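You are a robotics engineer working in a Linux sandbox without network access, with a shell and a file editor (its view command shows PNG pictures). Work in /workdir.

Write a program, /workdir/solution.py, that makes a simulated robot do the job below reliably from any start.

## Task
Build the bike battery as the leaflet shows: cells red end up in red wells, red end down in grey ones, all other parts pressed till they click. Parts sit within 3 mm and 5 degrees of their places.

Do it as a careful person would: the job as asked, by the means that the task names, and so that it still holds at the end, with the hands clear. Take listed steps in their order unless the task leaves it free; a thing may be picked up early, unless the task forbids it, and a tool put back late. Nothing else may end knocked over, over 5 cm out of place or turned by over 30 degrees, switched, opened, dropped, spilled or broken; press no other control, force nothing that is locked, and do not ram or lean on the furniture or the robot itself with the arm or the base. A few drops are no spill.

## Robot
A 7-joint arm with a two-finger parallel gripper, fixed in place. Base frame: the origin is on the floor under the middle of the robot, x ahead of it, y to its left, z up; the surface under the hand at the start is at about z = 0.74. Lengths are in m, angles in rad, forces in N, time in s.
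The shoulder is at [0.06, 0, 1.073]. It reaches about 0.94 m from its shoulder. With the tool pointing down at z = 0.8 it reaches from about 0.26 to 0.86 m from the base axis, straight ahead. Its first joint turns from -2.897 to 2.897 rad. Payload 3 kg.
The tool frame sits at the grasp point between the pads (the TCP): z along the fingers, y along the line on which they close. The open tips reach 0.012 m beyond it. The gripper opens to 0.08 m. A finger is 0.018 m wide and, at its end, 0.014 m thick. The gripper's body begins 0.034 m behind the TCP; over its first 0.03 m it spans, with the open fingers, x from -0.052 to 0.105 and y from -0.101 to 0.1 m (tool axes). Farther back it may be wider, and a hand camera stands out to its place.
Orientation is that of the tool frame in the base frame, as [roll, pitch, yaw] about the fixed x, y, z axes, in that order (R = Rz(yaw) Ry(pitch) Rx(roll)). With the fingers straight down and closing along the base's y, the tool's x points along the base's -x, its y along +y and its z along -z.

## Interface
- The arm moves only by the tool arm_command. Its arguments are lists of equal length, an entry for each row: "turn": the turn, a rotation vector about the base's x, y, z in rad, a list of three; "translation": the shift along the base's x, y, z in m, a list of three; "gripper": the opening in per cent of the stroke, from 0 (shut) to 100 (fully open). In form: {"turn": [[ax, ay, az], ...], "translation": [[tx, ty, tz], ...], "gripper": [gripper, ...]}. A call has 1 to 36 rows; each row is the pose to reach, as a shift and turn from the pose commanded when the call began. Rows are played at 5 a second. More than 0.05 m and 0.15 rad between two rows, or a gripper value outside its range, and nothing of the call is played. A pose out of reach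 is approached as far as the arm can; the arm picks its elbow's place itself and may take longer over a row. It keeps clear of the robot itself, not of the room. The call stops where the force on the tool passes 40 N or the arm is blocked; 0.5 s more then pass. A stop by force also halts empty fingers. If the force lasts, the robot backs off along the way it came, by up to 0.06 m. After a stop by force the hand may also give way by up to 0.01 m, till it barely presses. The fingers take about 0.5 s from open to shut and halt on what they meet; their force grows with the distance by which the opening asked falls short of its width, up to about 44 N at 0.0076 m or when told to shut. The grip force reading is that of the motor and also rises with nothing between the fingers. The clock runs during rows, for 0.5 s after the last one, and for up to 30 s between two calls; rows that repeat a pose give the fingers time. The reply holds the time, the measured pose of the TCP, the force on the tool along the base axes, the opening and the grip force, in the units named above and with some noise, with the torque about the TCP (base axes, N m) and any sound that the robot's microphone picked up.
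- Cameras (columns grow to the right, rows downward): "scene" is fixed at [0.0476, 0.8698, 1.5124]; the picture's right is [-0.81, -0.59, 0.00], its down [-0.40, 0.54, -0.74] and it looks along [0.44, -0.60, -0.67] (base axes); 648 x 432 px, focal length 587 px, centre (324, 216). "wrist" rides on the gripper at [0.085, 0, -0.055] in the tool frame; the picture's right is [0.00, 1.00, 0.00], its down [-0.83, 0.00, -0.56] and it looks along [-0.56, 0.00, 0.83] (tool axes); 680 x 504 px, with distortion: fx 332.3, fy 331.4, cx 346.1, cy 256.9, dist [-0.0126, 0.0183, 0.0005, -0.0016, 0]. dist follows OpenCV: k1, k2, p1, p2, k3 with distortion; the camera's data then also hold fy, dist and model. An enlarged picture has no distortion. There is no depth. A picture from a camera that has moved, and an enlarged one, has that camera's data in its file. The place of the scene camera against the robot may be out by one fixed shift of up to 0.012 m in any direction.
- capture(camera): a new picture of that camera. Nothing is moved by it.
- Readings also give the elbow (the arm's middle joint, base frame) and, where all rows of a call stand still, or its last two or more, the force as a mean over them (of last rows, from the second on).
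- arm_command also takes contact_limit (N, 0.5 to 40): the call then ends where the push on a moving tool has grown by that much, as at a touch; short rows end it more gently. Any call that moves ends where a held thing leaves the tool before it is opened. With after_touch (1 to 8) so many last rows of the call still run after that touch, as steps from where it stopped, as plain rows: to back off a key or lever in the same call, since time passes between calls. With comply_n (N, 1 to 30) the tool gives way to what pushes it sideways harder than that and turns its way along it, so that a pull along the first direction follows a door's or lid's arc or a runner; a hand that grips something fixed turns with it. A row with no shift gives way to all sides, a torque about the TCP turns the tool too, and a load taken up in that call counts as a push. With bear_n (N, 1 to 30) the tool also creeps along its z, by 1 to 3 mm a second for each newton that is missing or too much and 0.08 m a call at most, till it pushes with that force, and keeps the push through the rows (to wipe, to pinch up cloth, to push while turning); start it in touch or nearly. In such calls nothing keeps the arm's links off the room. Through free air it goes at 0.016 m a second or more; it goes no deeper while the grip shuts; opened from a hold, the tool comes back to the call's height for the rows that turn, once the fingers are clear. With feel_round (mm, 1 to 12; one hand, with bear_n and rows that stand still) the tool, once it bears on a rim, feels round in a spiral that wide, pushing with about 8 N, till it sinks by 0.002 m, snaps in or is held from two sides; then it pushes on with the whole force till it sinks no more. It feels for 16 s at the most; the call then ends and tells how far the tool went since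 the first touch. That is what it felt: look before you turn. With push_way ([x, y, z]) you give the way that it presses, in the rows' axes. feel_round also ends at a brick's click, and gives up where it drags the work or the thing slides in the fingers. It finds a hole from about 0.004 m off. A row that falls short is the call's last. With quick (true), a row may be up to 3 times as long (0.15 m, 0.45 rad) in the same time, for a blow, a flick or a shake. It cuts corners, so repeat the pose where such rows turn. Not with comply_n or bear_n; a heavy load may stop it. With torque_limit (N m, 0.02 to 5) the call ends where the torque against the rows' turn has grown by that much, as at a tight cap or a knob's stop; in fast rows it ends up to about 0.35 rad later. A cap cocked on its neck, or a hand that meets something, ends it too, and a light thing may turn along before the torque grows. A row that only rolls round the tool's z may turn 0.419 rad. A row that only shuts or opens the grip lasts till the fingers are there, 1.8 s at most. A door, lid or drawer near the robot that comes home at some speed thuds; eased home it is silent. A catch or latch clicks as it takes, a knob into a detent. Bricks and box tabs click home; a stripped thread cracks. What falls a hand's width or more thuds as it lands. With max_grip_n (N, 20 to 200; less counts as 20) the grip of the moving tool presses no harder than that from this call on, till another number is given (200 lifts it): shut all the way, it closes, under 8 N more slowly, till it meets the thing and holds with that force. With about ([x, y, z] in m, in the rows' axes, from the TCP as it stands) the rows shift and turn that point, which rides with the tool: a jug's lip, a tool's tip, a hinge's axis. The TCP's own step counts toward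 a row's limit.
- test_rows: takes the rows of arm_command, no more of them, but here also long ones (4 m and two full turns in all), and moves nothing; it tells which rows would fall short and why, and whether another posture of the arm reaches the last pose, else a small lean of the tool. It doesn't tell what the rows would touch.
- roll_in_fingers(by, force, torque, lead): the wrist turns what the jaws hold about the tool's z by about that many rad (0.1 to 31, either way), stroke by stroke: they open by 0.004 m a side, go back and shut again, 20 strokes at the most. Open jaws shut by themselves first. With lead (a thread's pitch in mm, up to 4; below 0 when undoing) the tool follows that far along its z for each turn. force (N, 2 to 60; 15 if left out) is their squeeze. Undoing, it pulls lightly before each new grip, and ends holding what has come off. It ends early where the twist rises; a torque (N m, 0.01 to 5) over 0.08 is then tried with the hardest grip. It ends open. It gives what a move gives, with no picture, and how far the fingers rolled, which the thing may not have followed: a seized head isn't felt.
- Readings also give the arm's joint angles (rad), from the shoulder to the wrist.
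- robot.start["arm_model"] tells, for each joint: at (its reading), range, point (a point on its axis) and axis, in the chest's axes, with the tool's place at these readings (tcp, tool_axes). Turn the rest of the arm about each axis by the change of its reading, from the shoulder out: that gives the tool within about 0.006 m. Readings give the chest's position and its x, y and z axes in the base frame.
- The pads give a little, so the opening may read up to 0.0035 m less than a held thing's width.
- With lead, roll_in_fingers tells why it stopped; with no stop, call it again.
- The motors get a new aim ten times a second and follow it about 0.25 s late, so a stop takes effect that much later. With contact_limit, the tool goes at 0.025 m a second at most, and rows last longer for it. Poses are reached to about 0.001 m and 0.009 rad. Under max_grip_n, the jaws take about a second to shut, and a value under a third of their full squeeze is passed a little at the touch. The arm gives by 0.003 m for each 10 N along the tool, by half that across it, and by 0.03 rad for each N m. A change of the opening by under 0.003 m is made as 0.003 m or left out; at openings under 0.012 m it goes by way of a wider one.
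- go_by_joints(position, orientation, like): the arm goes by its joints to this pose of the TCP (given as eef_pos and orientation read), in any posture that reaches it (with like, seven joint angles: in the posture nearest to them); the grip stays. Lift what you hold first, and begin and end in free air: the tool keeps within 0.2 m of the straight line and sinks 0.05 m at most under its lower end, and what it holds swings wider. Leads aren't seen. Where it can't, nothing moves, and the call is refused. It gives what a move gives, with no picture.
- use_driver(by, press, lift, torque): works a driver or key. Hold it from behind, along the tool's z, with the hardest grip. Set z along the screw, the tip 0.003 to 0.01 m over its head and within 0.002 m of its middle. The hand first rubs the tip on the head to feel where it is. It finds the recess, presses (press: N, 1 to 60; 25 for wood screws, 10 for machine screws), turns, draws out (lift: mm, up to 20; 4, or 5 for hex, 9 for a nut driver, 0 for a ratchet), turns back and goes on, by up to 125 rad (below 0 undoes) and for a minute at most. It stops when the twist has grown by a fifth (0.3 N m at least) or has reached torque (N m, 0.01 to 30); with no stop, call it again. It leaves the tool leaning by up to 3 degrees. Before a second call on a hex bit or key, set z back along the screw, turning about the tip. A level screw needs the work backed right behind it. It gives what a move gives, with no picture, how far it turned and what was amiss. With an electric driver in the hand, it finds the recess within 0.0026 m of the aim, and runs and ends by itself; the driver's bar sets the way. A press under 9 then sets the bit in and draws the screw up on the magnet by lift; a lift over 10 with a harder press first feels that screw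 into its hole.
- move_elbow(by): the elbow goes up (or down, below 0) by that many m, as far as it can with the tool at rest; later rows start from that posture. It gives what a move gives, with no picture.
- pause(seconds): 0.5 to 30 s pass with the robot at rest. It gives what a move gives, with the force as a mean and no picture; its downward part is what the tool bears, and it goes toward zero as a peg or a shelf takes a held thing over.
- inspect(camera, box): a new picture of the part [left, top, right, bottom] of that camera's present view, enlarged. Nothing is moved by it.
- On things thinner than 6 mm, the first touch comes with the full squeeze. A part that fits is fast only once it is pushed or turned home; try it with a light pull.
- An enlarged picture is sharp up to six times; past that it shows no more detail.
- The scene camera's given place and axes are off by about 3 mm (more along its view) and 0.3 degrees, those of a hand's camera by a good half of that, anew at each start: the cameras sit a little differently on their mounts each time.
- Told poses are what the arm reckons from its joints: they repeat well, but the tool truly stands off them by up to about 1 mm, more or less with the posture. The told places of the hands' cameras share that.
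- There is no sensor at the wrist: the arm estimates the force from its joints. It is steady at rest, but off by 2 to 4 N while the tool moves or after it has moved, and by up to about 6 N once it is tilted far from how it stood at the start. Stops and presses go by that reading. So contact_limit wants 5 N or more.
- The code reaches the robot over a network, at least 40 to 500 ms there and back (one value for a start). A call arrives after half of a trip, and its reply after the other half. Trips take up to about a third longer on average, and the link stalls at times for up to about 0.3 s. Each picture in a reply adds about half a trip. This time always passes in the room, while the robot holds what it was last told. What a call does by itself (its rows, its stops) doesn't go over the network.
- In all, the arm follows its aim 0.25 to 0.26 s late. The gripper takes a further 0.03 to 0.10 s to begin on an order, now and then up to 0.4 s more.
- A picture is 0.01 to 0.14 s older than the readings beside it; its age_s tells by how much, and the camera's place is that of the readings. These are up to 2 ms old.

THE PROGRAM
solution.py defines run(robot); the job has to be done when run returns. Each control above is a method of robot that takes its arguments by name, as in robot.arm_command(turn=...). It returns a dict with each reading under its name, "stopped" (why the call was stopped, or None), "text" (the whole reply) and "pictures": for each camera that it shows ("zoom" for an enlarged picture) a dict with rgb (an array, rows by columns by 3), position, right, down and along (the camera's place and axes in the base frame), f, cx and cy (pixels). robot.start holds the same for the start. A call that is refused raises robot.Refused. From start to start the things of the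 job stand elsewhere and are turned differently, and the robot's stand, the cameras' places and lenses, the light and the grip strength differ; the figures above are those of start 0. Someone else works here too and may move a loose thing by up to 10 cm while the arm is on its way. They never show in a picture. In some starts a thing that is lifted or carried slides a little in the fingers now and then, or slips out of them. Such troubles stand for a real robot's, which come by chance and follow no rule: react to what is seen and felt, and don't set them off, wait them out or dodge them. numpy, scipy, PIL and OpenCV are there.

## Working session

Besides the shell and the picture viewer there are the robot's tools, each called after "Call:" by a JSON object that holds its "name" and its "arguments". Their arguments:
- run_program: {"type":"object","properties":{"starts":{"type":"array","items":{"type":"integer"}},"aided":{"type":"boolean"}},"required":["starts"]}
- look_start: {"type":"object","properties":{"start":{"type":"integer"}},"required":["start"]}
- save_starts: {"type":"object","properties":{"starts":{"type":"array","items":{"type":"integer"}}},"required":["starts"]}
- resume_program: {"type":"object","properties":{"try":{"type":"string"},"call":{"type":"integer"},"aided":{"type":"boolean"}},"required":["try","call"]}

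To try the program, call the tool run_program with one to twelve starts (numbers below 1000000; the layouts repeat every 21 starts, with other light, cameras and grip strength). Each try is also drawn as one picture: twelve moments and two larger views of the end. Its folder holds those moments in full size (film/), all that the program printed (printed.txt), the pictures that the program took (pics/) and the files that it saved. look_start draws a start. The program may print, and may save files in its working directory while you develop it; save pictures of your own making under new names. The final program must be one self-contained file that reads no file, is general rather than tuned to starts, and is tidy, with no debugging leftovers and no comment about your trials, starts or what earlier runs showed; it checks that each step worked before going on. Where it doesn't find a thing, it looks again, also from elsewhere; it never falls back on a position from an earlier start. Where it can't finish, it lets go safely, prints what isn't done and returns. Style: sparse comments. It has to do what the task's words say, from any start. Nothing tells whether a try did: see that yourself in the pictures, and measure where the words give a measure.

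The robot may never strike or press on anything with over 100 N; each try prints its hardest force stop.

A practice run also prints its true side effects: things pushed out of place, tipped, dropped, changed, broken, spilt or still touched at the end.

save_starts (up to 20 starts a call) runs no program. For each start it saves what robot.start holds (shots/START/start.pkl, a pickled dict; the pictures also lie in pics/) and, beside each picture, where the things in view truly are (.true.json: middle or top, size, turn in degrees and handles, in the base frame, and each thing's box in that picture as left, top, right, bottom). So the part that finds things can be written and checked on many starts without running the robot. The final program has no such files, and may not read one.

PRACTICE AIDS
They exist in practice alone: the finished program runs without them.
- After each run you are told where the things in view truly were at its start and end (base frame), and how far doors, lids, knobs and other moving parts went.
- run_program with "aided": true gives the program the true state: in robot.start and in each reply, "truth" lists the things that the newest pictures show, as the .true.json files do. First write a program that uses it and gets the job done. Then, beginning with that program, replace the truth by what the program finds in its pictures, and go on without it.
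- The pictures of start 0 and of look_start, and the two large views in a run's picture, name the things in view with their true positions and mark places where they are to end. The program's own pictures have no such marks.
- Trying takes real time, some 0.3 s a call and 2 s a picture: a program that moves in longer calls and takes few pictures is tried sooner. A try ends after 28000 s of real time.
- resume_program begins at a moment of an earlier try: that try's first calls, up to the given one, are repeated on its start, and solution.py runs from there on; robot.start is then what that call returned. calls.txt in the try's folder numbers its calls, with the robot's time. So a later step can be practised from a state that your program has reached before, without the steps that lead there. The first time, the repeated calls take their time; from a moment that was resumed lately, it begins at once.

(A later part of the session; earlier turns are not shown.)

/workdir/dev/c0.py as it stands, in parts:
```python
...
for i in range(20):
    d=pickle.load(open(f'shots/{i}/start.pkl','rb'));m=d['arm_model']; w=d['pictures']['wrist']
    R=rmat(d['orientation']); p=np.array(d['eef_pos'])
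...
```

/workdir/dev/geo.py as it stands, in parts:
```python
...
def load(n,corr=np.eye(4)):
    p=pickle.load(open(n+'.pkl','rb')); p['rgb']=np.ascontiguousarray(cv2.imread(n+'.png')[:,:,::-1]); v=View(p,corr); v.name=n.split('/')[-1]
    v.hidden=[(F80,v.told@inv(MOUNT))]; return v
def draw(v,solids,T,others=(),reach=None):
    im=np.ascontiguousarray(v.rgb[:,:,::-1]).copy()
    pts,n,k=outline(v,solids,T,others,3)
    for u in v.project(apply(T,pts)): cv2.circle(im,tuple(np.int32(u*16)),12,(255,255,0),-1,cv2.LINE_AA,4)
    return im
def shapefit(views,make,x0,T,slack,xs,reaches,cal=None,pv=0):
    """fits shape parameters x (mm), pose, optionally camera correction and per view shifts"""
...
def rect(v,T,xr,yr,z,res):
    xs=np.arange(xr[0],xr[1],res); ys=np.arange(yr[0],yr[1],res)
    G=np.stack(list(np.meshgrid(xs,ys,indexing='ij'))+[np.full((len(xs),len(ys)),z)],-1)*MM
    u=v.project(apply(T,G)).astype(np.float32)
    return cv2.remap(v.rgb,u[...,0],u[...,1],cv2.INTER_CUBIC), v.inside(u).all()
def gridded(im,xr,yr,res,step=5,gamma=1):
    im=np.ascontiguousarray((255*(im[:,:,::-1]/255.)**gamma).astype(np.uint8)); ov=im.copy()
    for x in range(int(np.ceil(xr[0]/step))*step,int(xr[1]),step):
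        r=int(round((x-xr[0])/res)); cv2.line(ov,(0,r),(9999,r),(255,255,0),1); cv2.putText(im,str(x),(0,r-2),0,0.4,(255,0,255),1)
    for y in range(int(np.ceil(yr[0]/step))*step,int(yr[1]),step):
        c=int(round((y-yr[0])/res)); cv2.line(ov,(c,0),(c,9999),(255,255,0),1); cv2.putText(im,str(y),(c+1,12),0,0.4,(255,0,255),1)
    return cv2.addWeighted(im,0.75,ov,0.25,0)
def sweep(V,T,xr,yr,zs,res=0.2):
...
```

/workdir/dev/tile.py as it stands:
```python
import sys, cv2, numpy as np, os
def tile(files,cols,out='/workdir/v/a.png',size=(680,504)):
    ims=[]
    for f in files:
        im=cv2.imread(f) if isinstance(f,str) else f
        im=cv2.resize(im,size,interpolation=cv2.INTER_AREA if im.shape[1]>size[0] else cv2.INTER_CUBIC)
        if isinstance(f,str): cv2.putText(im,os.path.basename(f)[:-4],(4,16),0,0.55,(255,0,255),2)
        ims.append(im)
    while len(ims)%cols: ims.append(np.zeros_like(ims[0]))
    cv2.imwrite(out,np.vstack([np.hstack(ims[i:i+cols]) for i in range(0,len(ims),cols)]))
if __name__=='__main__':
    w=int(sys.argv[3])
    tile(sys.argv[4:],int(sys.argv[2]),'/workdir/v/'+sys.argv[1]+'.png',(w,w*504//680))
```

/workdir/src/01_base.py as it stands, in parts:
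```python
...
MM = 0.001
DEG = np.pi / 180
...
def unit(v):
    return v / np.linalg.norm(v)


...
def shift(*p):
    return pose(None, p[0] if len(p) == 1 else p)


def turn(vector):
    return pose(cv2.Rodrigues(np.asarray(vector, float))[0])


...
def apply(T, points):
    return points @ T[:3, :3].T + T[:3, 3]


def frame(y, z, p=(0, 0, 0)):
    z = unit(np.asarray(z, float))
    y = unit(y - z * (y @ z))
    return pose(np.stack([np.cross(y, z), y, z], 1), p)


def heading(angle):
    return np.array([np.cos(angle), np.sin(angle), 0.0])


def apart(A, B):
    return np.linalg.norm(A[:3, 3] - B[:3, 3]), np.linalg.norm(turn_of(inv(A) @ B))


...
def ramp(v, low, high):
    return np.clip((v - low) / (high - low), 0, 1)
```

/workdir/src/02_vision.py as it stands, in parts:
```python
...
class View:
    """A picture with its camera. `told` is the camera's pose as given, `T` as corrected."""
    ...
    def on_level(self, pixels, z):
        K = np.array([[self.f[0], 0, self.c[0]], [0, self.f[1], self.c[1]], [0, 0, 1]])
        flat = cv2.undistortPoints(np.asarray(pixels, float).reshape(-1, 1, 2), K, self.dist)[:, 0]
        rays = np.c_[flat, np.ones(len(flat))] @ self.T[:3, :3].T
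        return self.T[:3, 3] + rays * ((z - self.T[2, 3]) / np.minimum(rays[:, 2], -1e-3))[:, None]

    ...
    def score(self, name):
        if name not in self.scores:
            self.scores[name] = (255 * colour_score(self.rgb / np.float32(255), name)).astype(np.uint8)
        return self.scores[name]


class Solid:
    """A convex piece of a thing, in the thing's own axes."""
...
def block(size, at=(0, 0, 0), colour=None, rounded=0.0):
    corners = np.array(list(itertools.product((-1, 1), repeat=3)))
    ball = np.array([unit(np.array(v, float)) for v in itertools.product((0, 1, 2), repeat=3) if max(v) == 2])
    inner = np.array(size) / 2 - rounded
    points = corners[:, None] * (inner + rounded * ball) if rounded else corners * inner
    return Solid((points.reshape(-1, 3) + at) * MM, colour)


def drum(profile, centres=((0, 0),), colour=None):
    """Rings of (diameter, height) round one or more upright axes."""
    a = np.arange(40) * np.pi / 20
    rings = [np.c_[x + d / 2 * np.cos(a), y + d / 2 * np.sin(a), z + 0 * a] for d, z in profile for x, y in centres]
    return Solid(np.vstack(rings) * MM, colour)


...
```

View /workdir/v/a.png

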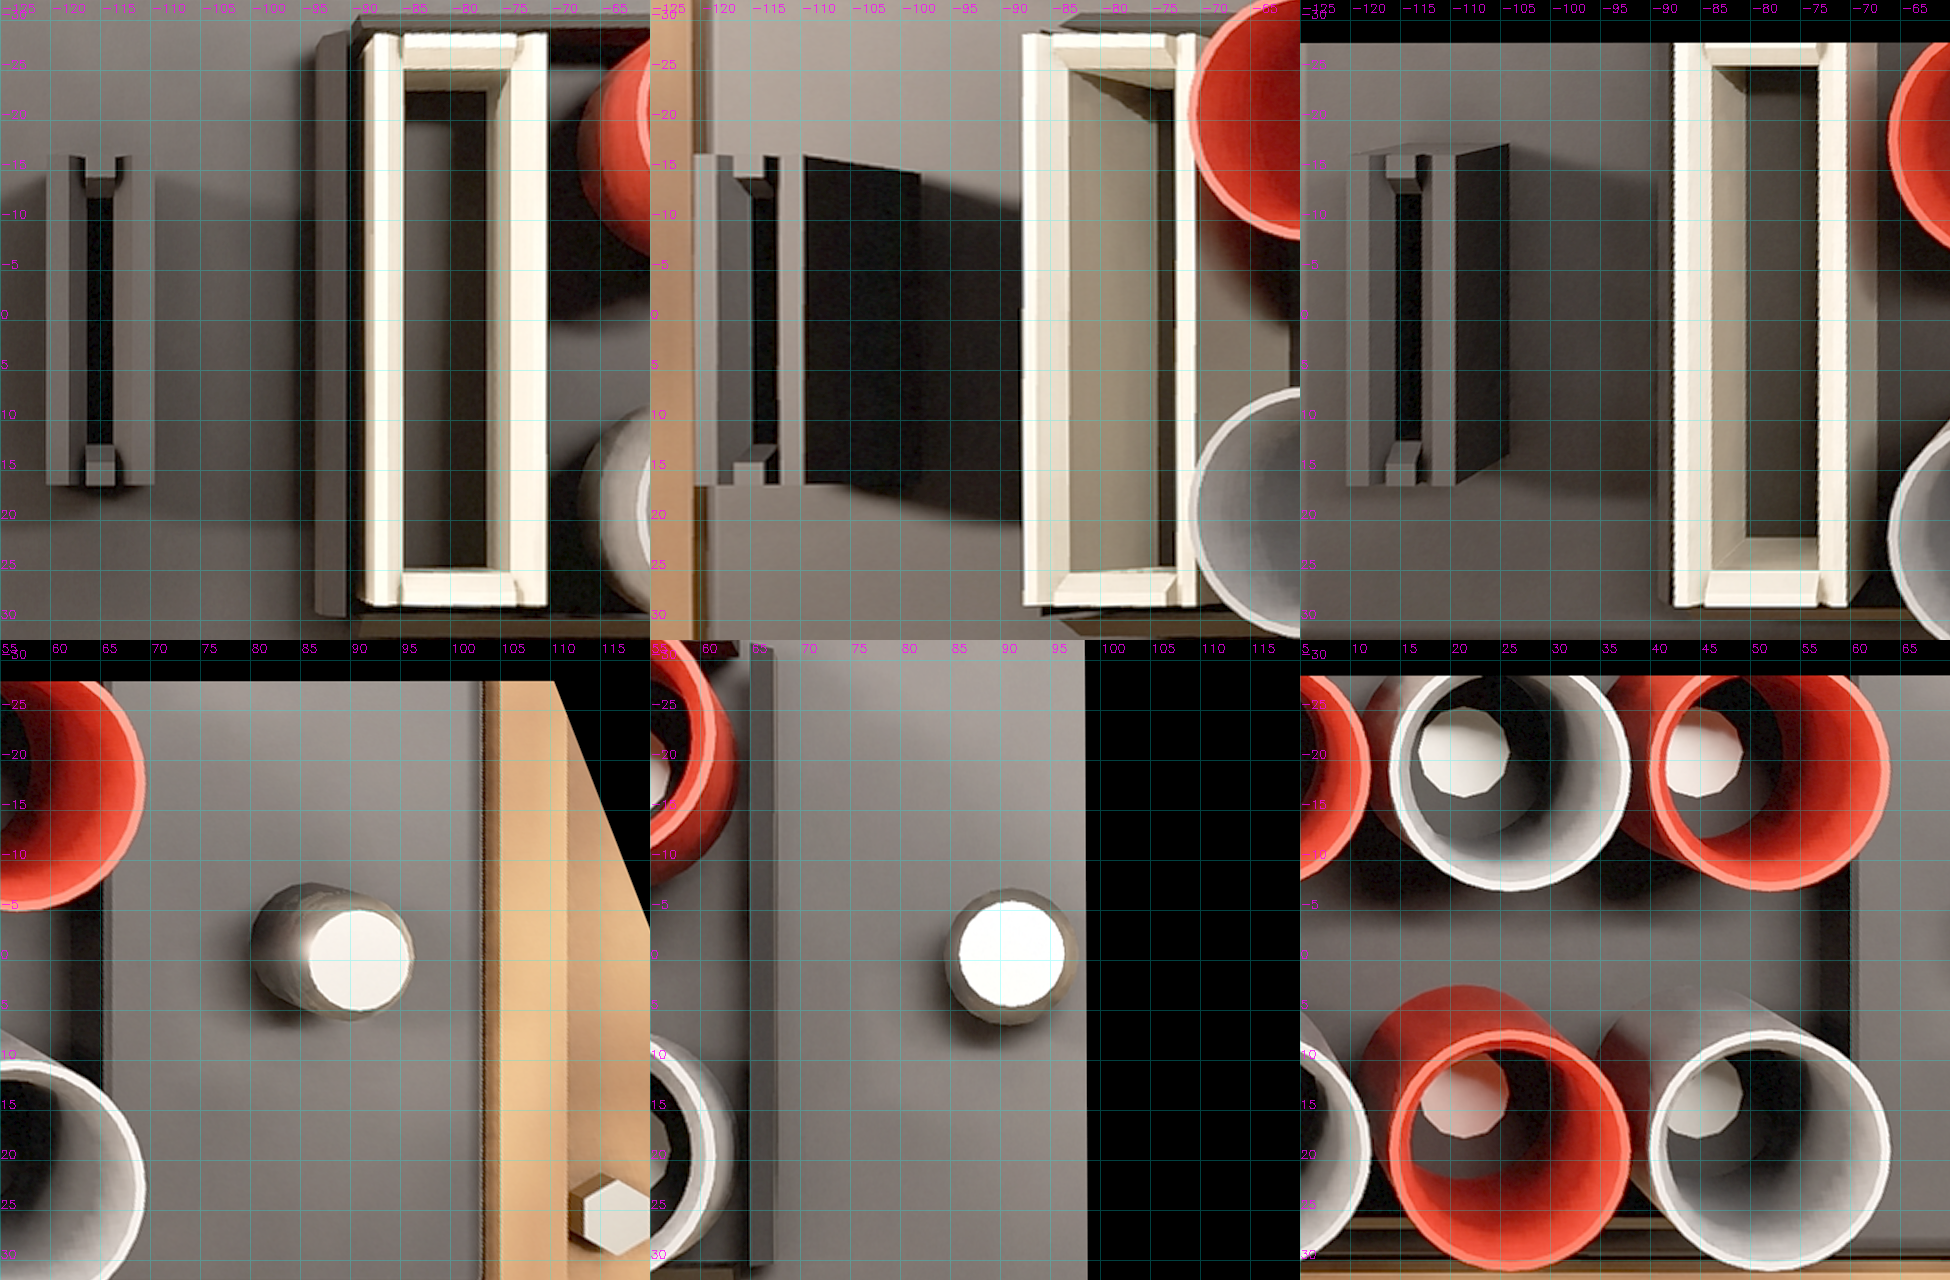

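```bash
cd /workdir; cat > dev/g3.py <<'EOF'
exec(open('/workdir/dev/geo.py').read())
x,B,D=pickle.load(open('dev/g1.pkl','rb'))
def L(pat): return [load(f[:-4],D) for f in sorted(glob.glob('/workdir/runs/003_start0/'+pat+'.pkl'))]
out=[]
R=np.array([3,2,1.5,1,1,.6,.6,.5])*MM
V=[v for v in L('bridge_*') if '110' not in v.name]
def mk(x):
    d,half,h1,h2,kx,ky,top,z0=x
    return [drum([(d,z0),(d,h1)],[(0,-half)],'orange'),drum([(d,z0),(d,h1)],[(0,half)],'orange'),drum([(d,h1),(d,h2-.4),(d-.8,h2)],[(0,-half),(0,half)],'orange'),block((kx,ky,top-h2),(0,0,(top+h2)/2),'orange',1.2)]
x,T,_=shapefit(V,mk,[24,19,7,10,16,12,23,0],shift(0.481,-0.027,0.74)@turn(Z*-49*DEG),[.01,.01,0,0,0,.1],[2]*8,R); out+=[draw(v,mk(x),T) for v in V[:2]]
V=L('fuse_*')
def mk(x):
    w,t,h,bw,bl,bx=x
    return [block((t,w,h),(0,0,h/2),'yellow',1.2)]+[block((1,bw,bl),(0,s*bx,-bl/2),'any') for s in (-1,1)]
u=-heading(64*DEG)
x,T,_=shapefit(V,mk,[30,9,20,8,13,7.5],frame(np.cross(Z,u),u,np.array([0.586,-0.075,0.7445])-u*0.01+0.0*u),[.01,.01,.002,0,0,.2],[2]*6,np.r_[6*MM,6*MM,4*MM,R]); out+=[draw(v,mk(x),T) for v in V[1:3]]
V=[v for v in L('cap_*')]
def mk(x):
    d,h,c=x
    return [drum([(d,0),(d,h-c),(d-2*c,h)],colour='blue')]
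x,T,_=shapefit(V,mk,[20,18,1.5],shift(0.41,0.078,0.74),[.01,.01,0,0,0,0],[2]*3,R); out+=[draw(v,mk(x),T) for v in V[:1]]
V=[v for v in L('board_*')]
def mk(x):
    w,t,h,sw,st,sh,stop=x
    return [block((t,w,h-16),(0,0,(h+16)/2),'green')]+[block((st,sw,sh),(s*(t+st)/2,0,stop-sh/2),'any',.4) for s in(-1,1)]
x,T,_=shapefit(V,mk,[50,1.6,56,48,3.5,21,55],shift(0.683,-0.045,0.748)@turn(Z*-101*DEG),[.01,.01,0,0.01,0.01,.1],[2,.5,2,2,1,2,2],R[2:]); out+=[draw(v,mk(x),T) for v in V[:3]]
tile(out,4,size=(500,370))
V=L('lid_*')
for v in V:
    m=(v.score('white')>128).astype(np.uint8); m=cv2.morphologyEx(m,cv2.MORPH_CLOSE,np.ones((15,15))); n,l,st,c=cv2.connectedComponentsWithStats(m); k=st[1:,4].argmax()+1
    P=v.on_level(np.argwhere(l==k)[:,::-1],0.81); print(v.name,cv2.minAreaRect((P[:,:2]*1000).astype(np.float32)))
EOF
time python3 dev/g3.py
```

```text
pose [480.827 -25.984 740.   ] [  0.      0.    -49.244] x [24.927 18.842  5.996  9.525 14.536 11.842 23.365 -0.199] found 0.87 mad mm 0.079
pose [588.378 -69.907 744.395] [115.889  90.      0.   ] x [29.183  9.055 21.039  7.967 12.462  7.98 ] found 0.89 mad mm 0.052
pose [409.612  78.468 740.   ] [0. 0. 0.] x [19.902 17.006  0.587] found 0.94 mad mm 0.048
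pose [682.817 -44.342 748.   ] [  -0.009    0.107 -100.942] x [49.954  1.414 55.601 47.891  4.296 18.856 54.586] found 0.78 mad mm 0.095
lid_-60_25 ((747.87353515625, 384.6827087402344), (70.6407241821289, 78.96533203125), 56.376319885253906)
lid_0_25 ((738.6680908203125, 514.79736328125), (111.55079650878906, 34.913448333740234), 55.62350082397461)
lid_100_20 ((735.6130981445312, 517.1300048828125), (111.56588745117188, 34.82316207885742), 55.67017364501953)
lid_40_25 ((738.1061401367188, 516.5741577148438), (112.02393341064453, 34.75308609008789), 55.59394836425781)
lid_40_8 ((736.6636352539062, 515.7745971679688), (111.56898498535156, 34.685997009277344), 55.60742950439453)<sys>:0: UserWarning: Gimbal lock detected. Setting third angle to zero since it is not possible to uniquely determine all angles.

real	0m2.835s
user	0m2.845s
sys	0m0.166s
```

View /workdir/v/a.png

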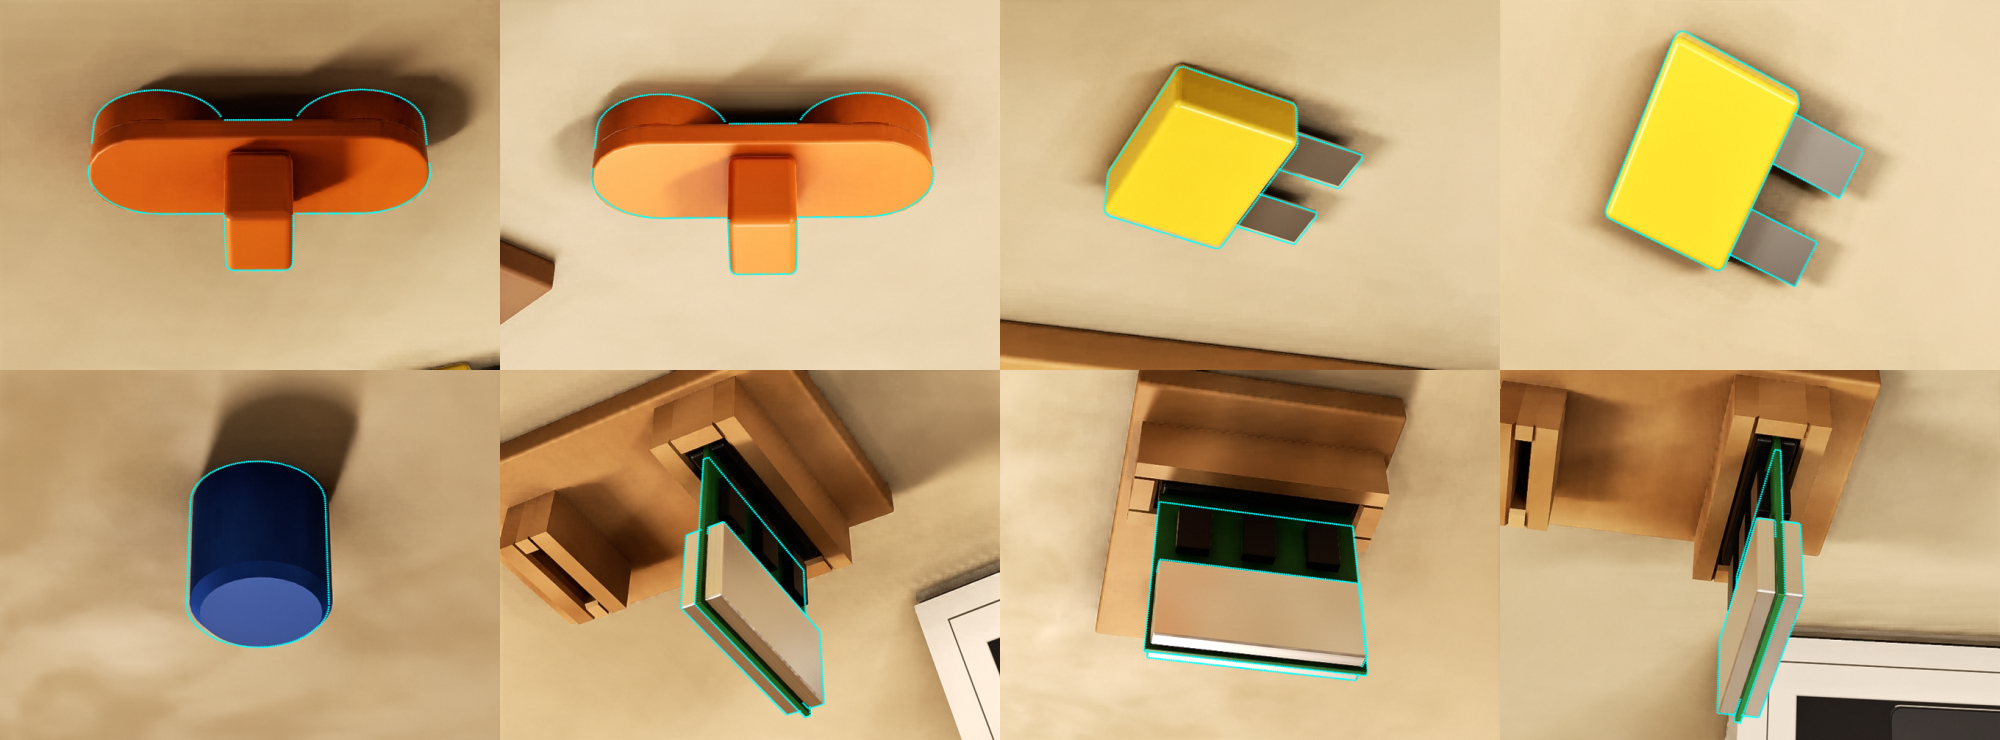

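```bash
cd /workdir; cat > dev/g4.py <<'EOF'
exec(open('/workdir/dev/geo.py').read())
x,B,D=pickle.load(open('dev/g1.pkl','rb'))
def L(pat): return [load(f[:-4],D) for f in sorted(glob.glob('/workdir/runs/003_start0/'+pat+'.pkl'))]
out=[]
R=np.array([3,2,1.5,1,1,.6,.6,.5])*MM
V=L('lid_*')
def mk(x):
    w,l,h,hw,hl,hh,lw,lh,lz,r=x
    b=block((w,l,h+10),(0,0,h/2-5),'dark',r); P=b.points.copy(); P[:,2]=np.maximum(P[:,2],0)
    return [Solid(P,'dark'),block((hw,hl,hh+4),(0,0,h+hh/2-2),'dark',2),block((0.4,lw,lh),(-w/2-0.2,0,lz),'white')]
a=55.6*DEG; up=heading(a+np.pi/2)
c=np.array([0.7365,0.516,0.776])
T=frame(np.cross(up,-Z),up,c-up*0.04)
x,T,_=shapefit(V,mk,[72,165,85,12,60,14,110,34,40,3],T,[.01,.01,.005,0,0,.1],[3,5,5,2,5,3,3,3,5,.5],np.r_[10*MM,8*MM,6*MM,4*MM,R]); out+=[draw(v,mk(x),T) for v in V]
V=L('stand_*')+L('board_*')
K=shift(0.682817,-0.044342,0.74)@turn(Z*-100.942*DEG)
v=V[3]; im,_=rect(v,K,(-25,85),(-55,55),8,0.2); out.append(gridded(im,(-25,85),(-55,55),0.2,10))
print(sweep(V,K,(40,65),(-20,20),np.arange(14,26,0.5),0.4),sweep(V,K,(-12,12),(-33,-26),np.arange(14,26,0.5),0.4))
im,_=rect(v,K,(-25,85),(-55,55),20,0.2); out.append(gridded(im,(-25,85),(-55,55),0.2,10))
tile(out,4,size=(500,400))
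EOF
time python3 dev/g4.py
```

```text
pose [774.65  488.12  775.973] [-145.628   90.       0.   ] x [ 71.847 166.684  89.838  10.565  69.61   16.436 109.882  34.037  47.417   5.471] found 0.81 mad mm 0.072
[(0.41, 20.5), (0.24, 25.0), (0.24, 24.0), (0.24, 22.5)] [(0.69, 21.5), (0.28, 16.5), (0.2, 18.0)]<sys>:0: UserWarning: Gimbal lock detected. Setting third angle to zero since it is not possible to uniquely determine all angles.

real	0m2.625s
user	0m2.614s
sys	0m0.172s
```

View /workdir/v/a.png

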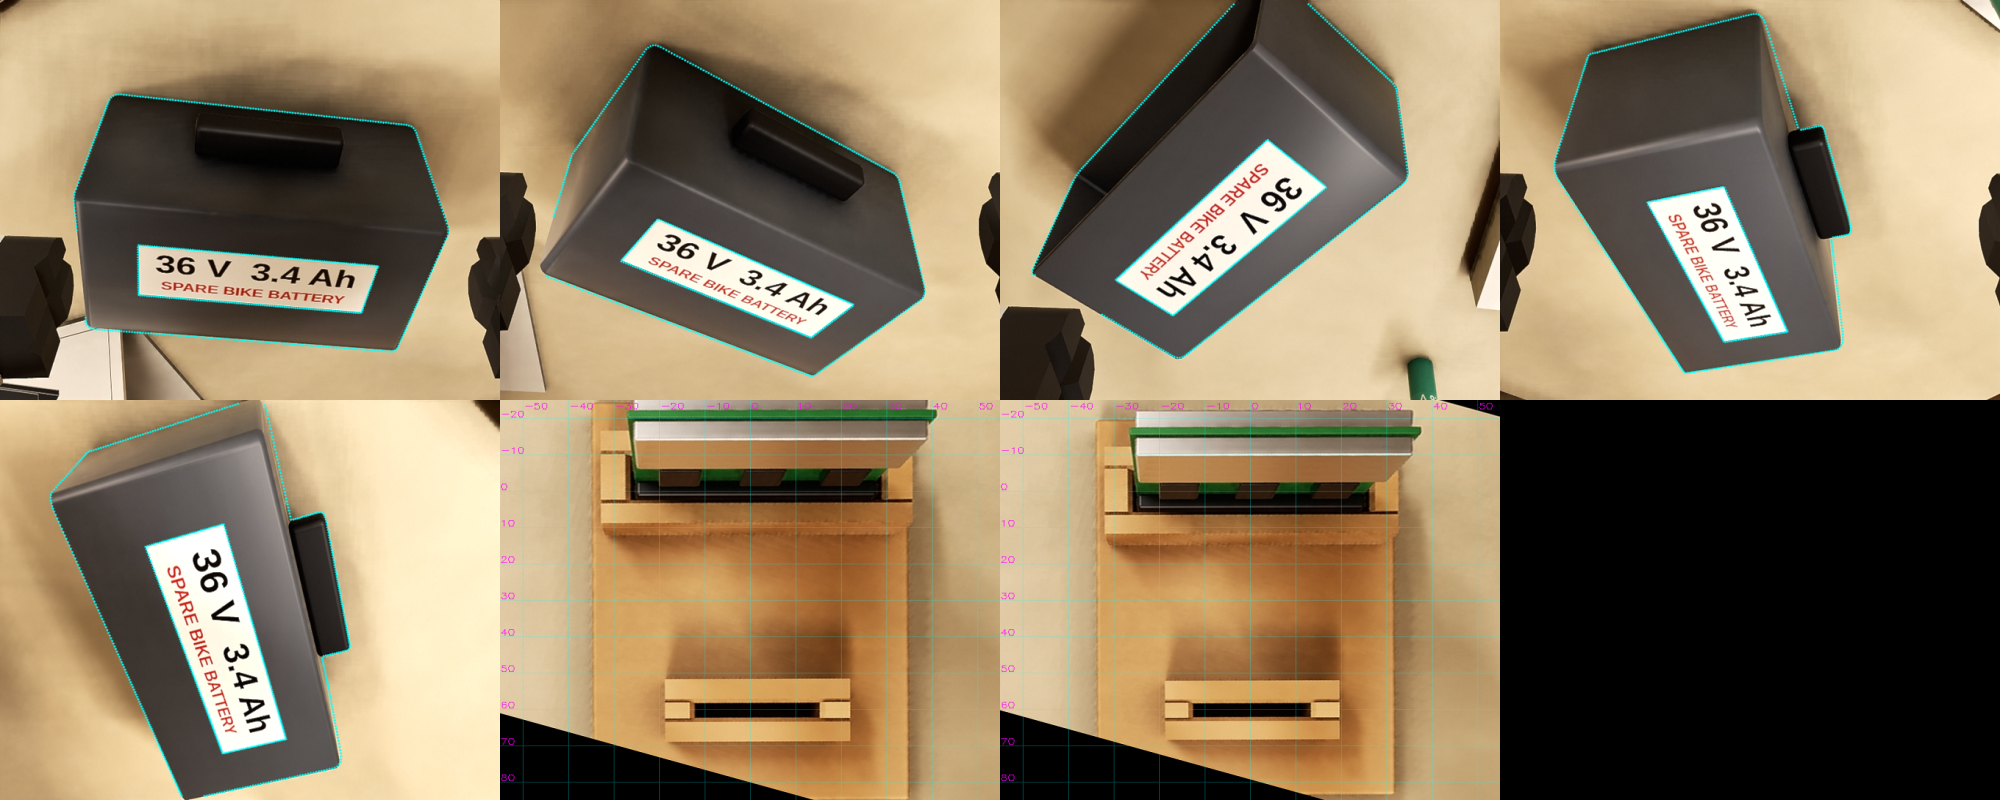

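```bash
cd /workdir; cat > src/03_body.py <<'EOF'
# ---------------------------------------------------------------- the robot's body

class Boxes:
    """Turned boxes, each with the margin that it wants round it."""

    def __init__(self, middle, axes, half, margin):
        self.middle, self.axes, self.half, self.margin = middle, axes, half, margin

    @staticmethod
    def spanning(*spans, margin=0.0):
        """From (x0, x1, y0, y1, z0, z1) in mm."""
        s = np.array(spans, float).reshape(-1, 3, 2) * MM
        return Boxes(s.mean(2), np.tile(np.eye(3), (len(s), 1, 1)), np.abs(s[..., 1] - s[..., 0]) / 2,
                     np.full(len(s), margin * MM))

    @staticmethod
    def join(many):
        many = list(many) or [Boxes.spanning()]
        return Boxes(*(np.concatenate([getattr(b, k) for b in many]) for k in ("middle", "axes", "half", "margin")))

    def at(self, poses):
        T = np.reshape(poses, (-1, 4, 4))
        middle = np.einsum("nij,kj->nki", T[:, :3, :3], self.middle) + T[:, None, :3, 3]
        return Boxes(middle.reshape(-1, 3), (T[:, None, :3, :3] @ self.axes).reshape(-1, 3, 3),
                     np.tile(self.half, (len(T), 1)), np.tile(self.margin, len(T)))

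    def lowest(self):
        return self.middle[:, 2] - (np.abs(self.axes[:, 2]) * self.half).sum(1)

    def highest(self):
        return self.middle[:, 2] + (np.abs(self.axes[:, 2]) * self.half).sum(1)

    def distance(self, points):
        local = np.einsum("nkj,kji->nki", points[:, None] - self.middle, self.axes)
        return np.linalg.norm(np.maximum(np.abs(local) - self.half, 0), axis=2)

    def gaps(self, other, enough=0.04):
        """For each box, a lower bound of its distance from the other boxes, less the margins."""
        result = np.full(len(self.middle), enough)
        margins = self.margin[:, None] + other.margin
        bound = other.distance(self.middle) - np.linalg.norm(self.half, axis=1)[:, None] - margins
        i, j = np.nonzero(bound < enough)
        if len(i):
            a, b = self.axes[i].swapaxes(1, 2), other.axes[j].swapaxes(1, 2)
            ways = np.concatenate([a, b, np.cross(a[:, :, None], b[:, None]).reshape(-1, 9, 3)], 1)
            length = np.linalg.norm(ways, axis=2)
            gap = (np.abs(ways @ (self.middle[i] - other.middle[j])[..., None])
                   - np.abs(ways @ self.axes[i]) @ self.half[i, :, None]
                   - np.abs(ways @ other.axes[j]) @ other.half[j, :, None])[..., 0]
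            gap = np.where(length > 1e-3, gap / np.maximum(length, 1e-3), -1).max(1)
            np.minimum.at(result, i, gap - margins[i, j])
        return result


STROKE = 0.08
MOUNT = frame(np.array([-0.827, 0, -0.562]), [-0.562, 0, 0.827], [0.085, 0, -0.055])
PALM = Boxes.join([
    Boxes.spanning((-22, 22, -102, 102, -65, -35), (-32, 32, -102, 102, -105, -65), (-53, -20, -15, 15, -85, -46),
                   (30, 80, -6, 6, -102, -70), margin=3),
    Boxes.spanning((-14, 14, -15, 15, -28, 1), margin=3).at(MOUNT @ shift(0, 0, 0.002)),
    Boxes.spanning((-47, 47, -47, 47, -160, -100), (-36, 36, -105, 105, -160, -105), margin=5)])
WRIST = Boxes.spanning((-140, 50, -55, 55, -85, 55), margin=10)
FOREARM = Boxes.spanning((-55, 55, -60, 130, -200, 55), (-60, 60, -60, 60, -420, -200), margin=15)


def finger_boxes(low, high=None):
    """The room that the fingers take at an opening, or between two openings."""
    a, b = low / 2 / MM, (low if high is None else high) / 2 / MM
    steps = ((7.5, 0, 15, -8, 12), (9.5, 0, 15, -8, 9.5), (10.5, 3, 21, -16, -8), (12, 8, 27, -36, -16))
    return Boxes.spanning(*[(-x, x, s * (a + y0), s * (b + y1), z0, z1) for s in (-1, 1) for x, y0, y1, z0, z1 in steps],
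                          margin=0.5)


def finger_solids(opening):
    w = opening / 2 / MM
    tip = [(x, y, z) for x in (-10, 10) for y in (-1.5, 16) for z in (-9, 11.5)]
    shank = [(x, y, z) for x in (-12, 12) for y, z in ((6, -8), (16, -8), (28, -24), (28, -40), (10, -40), (10, -24))]
    return [Solid((np.array(p) + (0, w, 0)) * (1, s, 1) * MM) for s in (-1, 1) for p in (tip, shank)]


def spins(axis, angles):
    i, j = (axis + 1) % 3, (axis + 2) % 3
    R = np.zeros(np.shape(angles) + (3, 3))
    R[..., axis, axis] = 1
    R[..., i, i] = R[..., j, j] = np.cos(angles)
    R[..., j, i] = np.sin(angles)
    R[..., i, j] = -R[..., j, i]
    return R


class Kinematics:
    """Forward and inverse kinematics of the arm, with its lengths taken from the robot's own model."""

    def __init__(self, start):
        model = start["arm_model"]
        self.low, self.high = np.array(model["range"]).T
        T, points = np.eye(4), []
        for at, point, axis in zip(model["at"], np.array(model["point"]), np.array(model["axis"])):
            points.append(apply(T, point))
            T = T @ shift(point) @ turn(-at * unit(axis)) @ shift(-point)
        flat = np.array([1, 0, 1])
        self.shoulder = points[0] + np.round(start["chest position"], 3)
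        self.upper = (points[3] - points[1]) * flat
        self.fore = (points[5] - points[3]) * flat
        self.hand = (apply(T, np.array(model["tcp"])) - points[5]) * flat

    def frames(self, q):
        """Poses of the forearm, the wrist and the tool."""
        q = np.reshape(q, (-1, 7))
        R3 = spins(2, q[:, 0]) @ spins(1, q[:, 1]) @ spins(2, q[:, 2])
        R4 = R3 @ spins(1, q[:, 3])
        R5 = R4 @ spins(2, q[:, 4])
        R6 = R5 @ spins(1, q[:, 5])
        wrist = self.shoulder + R3 @ self.upper + R4 @ self.fore
        out = np.tile(np.eye(4), (3, len(q), 1, 1))
        out[:, :, :3, :3] = R5, R6, R6 @ spins(2, q[:, 6])
        out[:, :, :3, 3] = wrist, wrist, wrist + R6 @ self.hand
        return out

    def postures(self, T, q7):
        R6 = T[:3, :3] @ spins(2, -q7)
        back = self.shoulder - T[:3, 3] + R6 @ self.hand
        a, b = np.linalg.norm(self.upper), np.linalg.norm(self.fore)
        bend = ((back * back).sum(1) - a * a - b * b) / (2 * a * b)
        straight = np.arctan2(*self.upper[[0, 2]]) - np.arctan2(*self.fore[[0, 2]])
        q4 = straight + np.arccos(np.clip(bend, -1, 1))
        v4 = -(spins(1, -q4) @ self.upper + self.fore)
        v6 = np.einsum("nji,nj->ni", R6, back)
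        ratio = v4[:, 2] / np.hypot(v6[:, 0], v6[:, 2])
        ok = (np.abs(bend) < 0.992) & (np.abs(ratio) < 1)
        R6, q4, q7, v4, v6, ratio = (np.concatenate([v[ok]] * 2) for v in (R6, q4, q7, v4, v6, ratio))
        q6 = np.repeat([1, -1], ok.sum()) * np.arccos(ratio) - np.arctan2(v6[:, 0], v6[:, 2])
        v5 = np.einsum("nij,nj->ni", spins(1, q6), v6)
        q5 = np.arctan2(v4[:, 1], v4[:, 0]) - np.arctan2(v5[:, 1], v5[:, 0])
        R3 = R6 @ spins(1, -q6) @ spins(2, -q5) @ spins(1, -q4)
        q = np.concatenate([np.stack([np.arctan2(s * R3[:, 1, 2], s * R3[:, 0, 2]), s * np.arccos(R3[:, 2, 2].clip(-1, 1)),
                                      np.arctan2(s * R3[:, 2, 1], -s * R3[:, 2, 0]), q4, q5, q6, q7], 1) for s in (1, -1)])
        centre = (self.low + self.high) / 2
        q = (q - centre + np.pi) % (2 * np.pi) + centre - np.pi
        return q[np.all((q > self.low + 0.07) & (q < self.high - 0.07), 1)]

    def strain(self, q):
        """How awkward postures are: elbow swung aside, joints near their stops, arm stretched."""
        room = np.minimum(q - self.low, self.high - q)
        return (0.5 * q[..., 2] ** 2 + 0.05 * q[..., 4] ** 2 + (ramp(room, 0.4, 0.0) ** 2).sum(-1)
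                + 1.5 * ramp(q[..., 3], 1.2, 0.5) ** 2)

    def solve(self, T, near=None):
        """The easiest posture for a pose, or the one nearest to a given posture. None if there is none."""
        def cost(q):
            return self.strain(q) if near is None else ((q - near) ** 2).sum(1) + 0.1 * self.strain(q)

        q = self.postures(T, np.arange(self.low[6], self.high[6], 0.04))
        if not len(q):
            return None
        q = np.vstack([q, self.postures(T, q[cost(q).argmin(), 6] + np.linspace(-0.04, 0.04, 21))])
        best = q[cost(q).argmin()]
        return best if abs(best[2]) < 1.5 else None


EOF
cat > dev/k1.py <<'EOF'
for f in ['01_base','02_vision','03_body']: exec(open(f'/workdir/src/{f}.py').read())
import pickle,time,json
np.set_printoptions(precision=3,suppress=True,linewidth=200)
for i in [0,4,12,17]:
    d=pickle.load(open(f'shots/{i}/start.pkl','rb')); K=Kinematics(d)
    T=K.frames(d['arm_model']['at'])[2,0]; print(T[:3,3],d['eef_pos'],K.upper,K.fore,K.hand)
    t=time.time(); q=K.solve(T); print(q,K.solve(T,np.array(d['joint angles'])),d['joint angles'],apart(K.frames(q)[2,0],T),time.time()-t)
for r in [0.28,0.3,0.8,0.85,0.89,0.9,0.905]:
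    print(r,[(t,round(float(q[3]),2)) for t in range(0,90,5) for q in [K.solve(shift(0.06+r,0,0.80)@frame(Y,-Z)@turn(-Y*t*DEG))] if q is not None])
for i in range(20):
    d=pickle.load(open(f'shots/{i}/start.pkl','rb')); v=View(d['pictures']['scene'])
    t=json.load(open(f'shots/{i}/pics/000_scene.true.json'))['things']; P=np.array([x['centre'] for x in t])
    print(i,v.on_level([v.c],0.74)[0],(P.min(0)+P.max(0))/2)
EOF
python3 dev/k1.py
```

```text
[0.394 0.115 1.069] [0.3941, 0.1152, 1.0689] [0.083 0.    0.316] [-0.083 -0.     0.384] [-0.088 -0.     0.207]
[ 0.335 -0.611 -0.004  2.659 -0.001  1.093  0.332] [ 0.397 -0.612 -0.061  2.659 -0.039  1.094  0.364] [0.396, -0.613, -0.061, 2.66, -0.038, 1.094, 0.365] (np.float64(7.756677862503847e-16), np.float64(1.6695267608711696e-15)) 0.0017330646514892578
[0.422 0.368 0.988] [0.422, 0.3681, 0.9882] [ 0.082 -0.     0.316] [-0.083  0.     0.384] [-0.088 -0.     0.207]
[ 0.679  0.011  0.115  2.284 -0.002  0.846  0.796] [ 0.679  0.011  0.115  2.284 -0.002  0.846  0.796] [0.778, 0.01, 0.016, 2.285, 0.0, 0.845, 0.796] (np.float64(5.9637683949821494e-15), np.float64(1.1355922938570343e-14)) 0.0012943744659423828
[ 0.477 -0.215  1.011] [0.477, -0.2153, 1.0112] [0.082 0.    0.316] [-0.082  0.     0.384] [-0.088 -0.     0.207]
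[-0.466 -0.157 -0.011  2.415 -0.002  0.884 -0.476] [ 0.431 -0.249 -0.892  2.409 -0.246  0.907 -0.292] [0.447, -0.255, -0.906, 2.409, -0.255, 0.908, -0.286] (np.float64(2.220446049250313e-16), np.float64(1.16523132635399e-15)) 0.0012848377227783203
[ 0.422 -0.258  1.022] [0.422, -0.2575, 1.0216] [ 0.082 -0.     0.316] [-0.083  0.     0.384] [-0.088 -0.     0.207]
[-0.613 -0.247 -0.007  2.479  0.     0.909 -0.62 ] [ 0.317 -0.4   -0.908  2.465 -0.38   0.966 -0.328] [0.33, -0.407, -0.92, 2.464, -0.389, 0.969, -0.321] (np.float64(7.108895957933346e-16), np.float64(1.905086673551912e-15)) 0.0012331008911132812
0.28 [(0, 2.59), (5, 2.66), (10, 2.73), (15, 2.78), (20, 2.85), (25, 2.93), (30, 2.97), (60, 2.97), (65, 2.97), (70, 2.97), (75, 2.96), (80, 2.96), (85, 2.95)]
0.3 [(0, 2.52), (5, 2.59), (10, 2.73), (15, 2.73), (20, 2.78), (25, 2.86), (30, 2.94), (35, 2.97), (60, 2.97), (65, 2.96), (70, 2.94), (75, 2.94), (80, 2.93), (85, 2.92)]
0.8 [(0, 0.69), (5, 0.95), (10, 1.11), (15, 1.23), (20, 1.32), (25, 1.39), (30, 1.45), (35, 1.49), (40, 1.52), (45, 1.53), (50, 1.53), (55, 1.21), (60, 1.3), (85, 1.47)]
0.85 [(15, 0.59), (20, 0.87), (25, 1.0), (30, 1.1), (35, 1.16), (40, 1.2), (45, 1.23), (50, 1.23), (55, 1.22), (60, 1.19), (65, 1.14), (85, 1.15)]
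0.89 [(35, 0.66), (40, 0.78), (45, 0.84), (50, 0.85), (55, 0.84), (60, 0.78), (65, 0.66), (85, 0.72)]
0.9 [(45, 0.64), (50, 0.67), (55, 0.64)]
0.905 []
0 [0.549 0.188 0.74 ] [0.53  0.194 0.764]
1 [0.512 0.123 0.74 ] [0.572 0.14  0.764]
2 [ 0.571 -0.171  0.74 ] [ 0.511 -0.191  0.764]
3 [0.582 0.036 0.74 ] [0.617 0.151 0.764]
4 [0.531 0.083 0.74 ] [0.526 0.178 0.764]
5 [0.556 0.095 0.74 ] [0.534 0.09  0.764]
6 [0.441 0.374 0.74 ] [0.549 0.307 0.764]
7 [0.556 0.174 0.74 ] [0.627 0.208 0.764]
8 [0.447 0.57  0.74 ] [0.373 0.518 0.762]
9 [0.36  0.438 0.74 ] [0.357 0.389 0.764]
10 [0.273 0.414 0.74 ] [0.355 0.517 0.764]
11 [0.581 0.297 0.74 ] [0.653 0.284 0.764]
12 [0.521 0.054 0.74 ] [0.55  0.052 0.764]
13 [ 0.251 -0.54   0.74 ] [ 0.196 -0.578  0.764]
14 [0.441 0.563 0.74 ] [0.483 0.509 0.764]
15 [0.544 0.111 0.74 ] [0.579 0.113 0.764]
16 [0.693 0.036 0.74 ] [0.579 0.111 0.764]
17 [0.607 0.177 0.74 ] [0.633 0.191 0.764]
18 [0.546 0.152 0.74 ] [0.613 0.107 0.764]
19 [0.55  0.134 0.74 ] [0.511 0.131 0.764]
```

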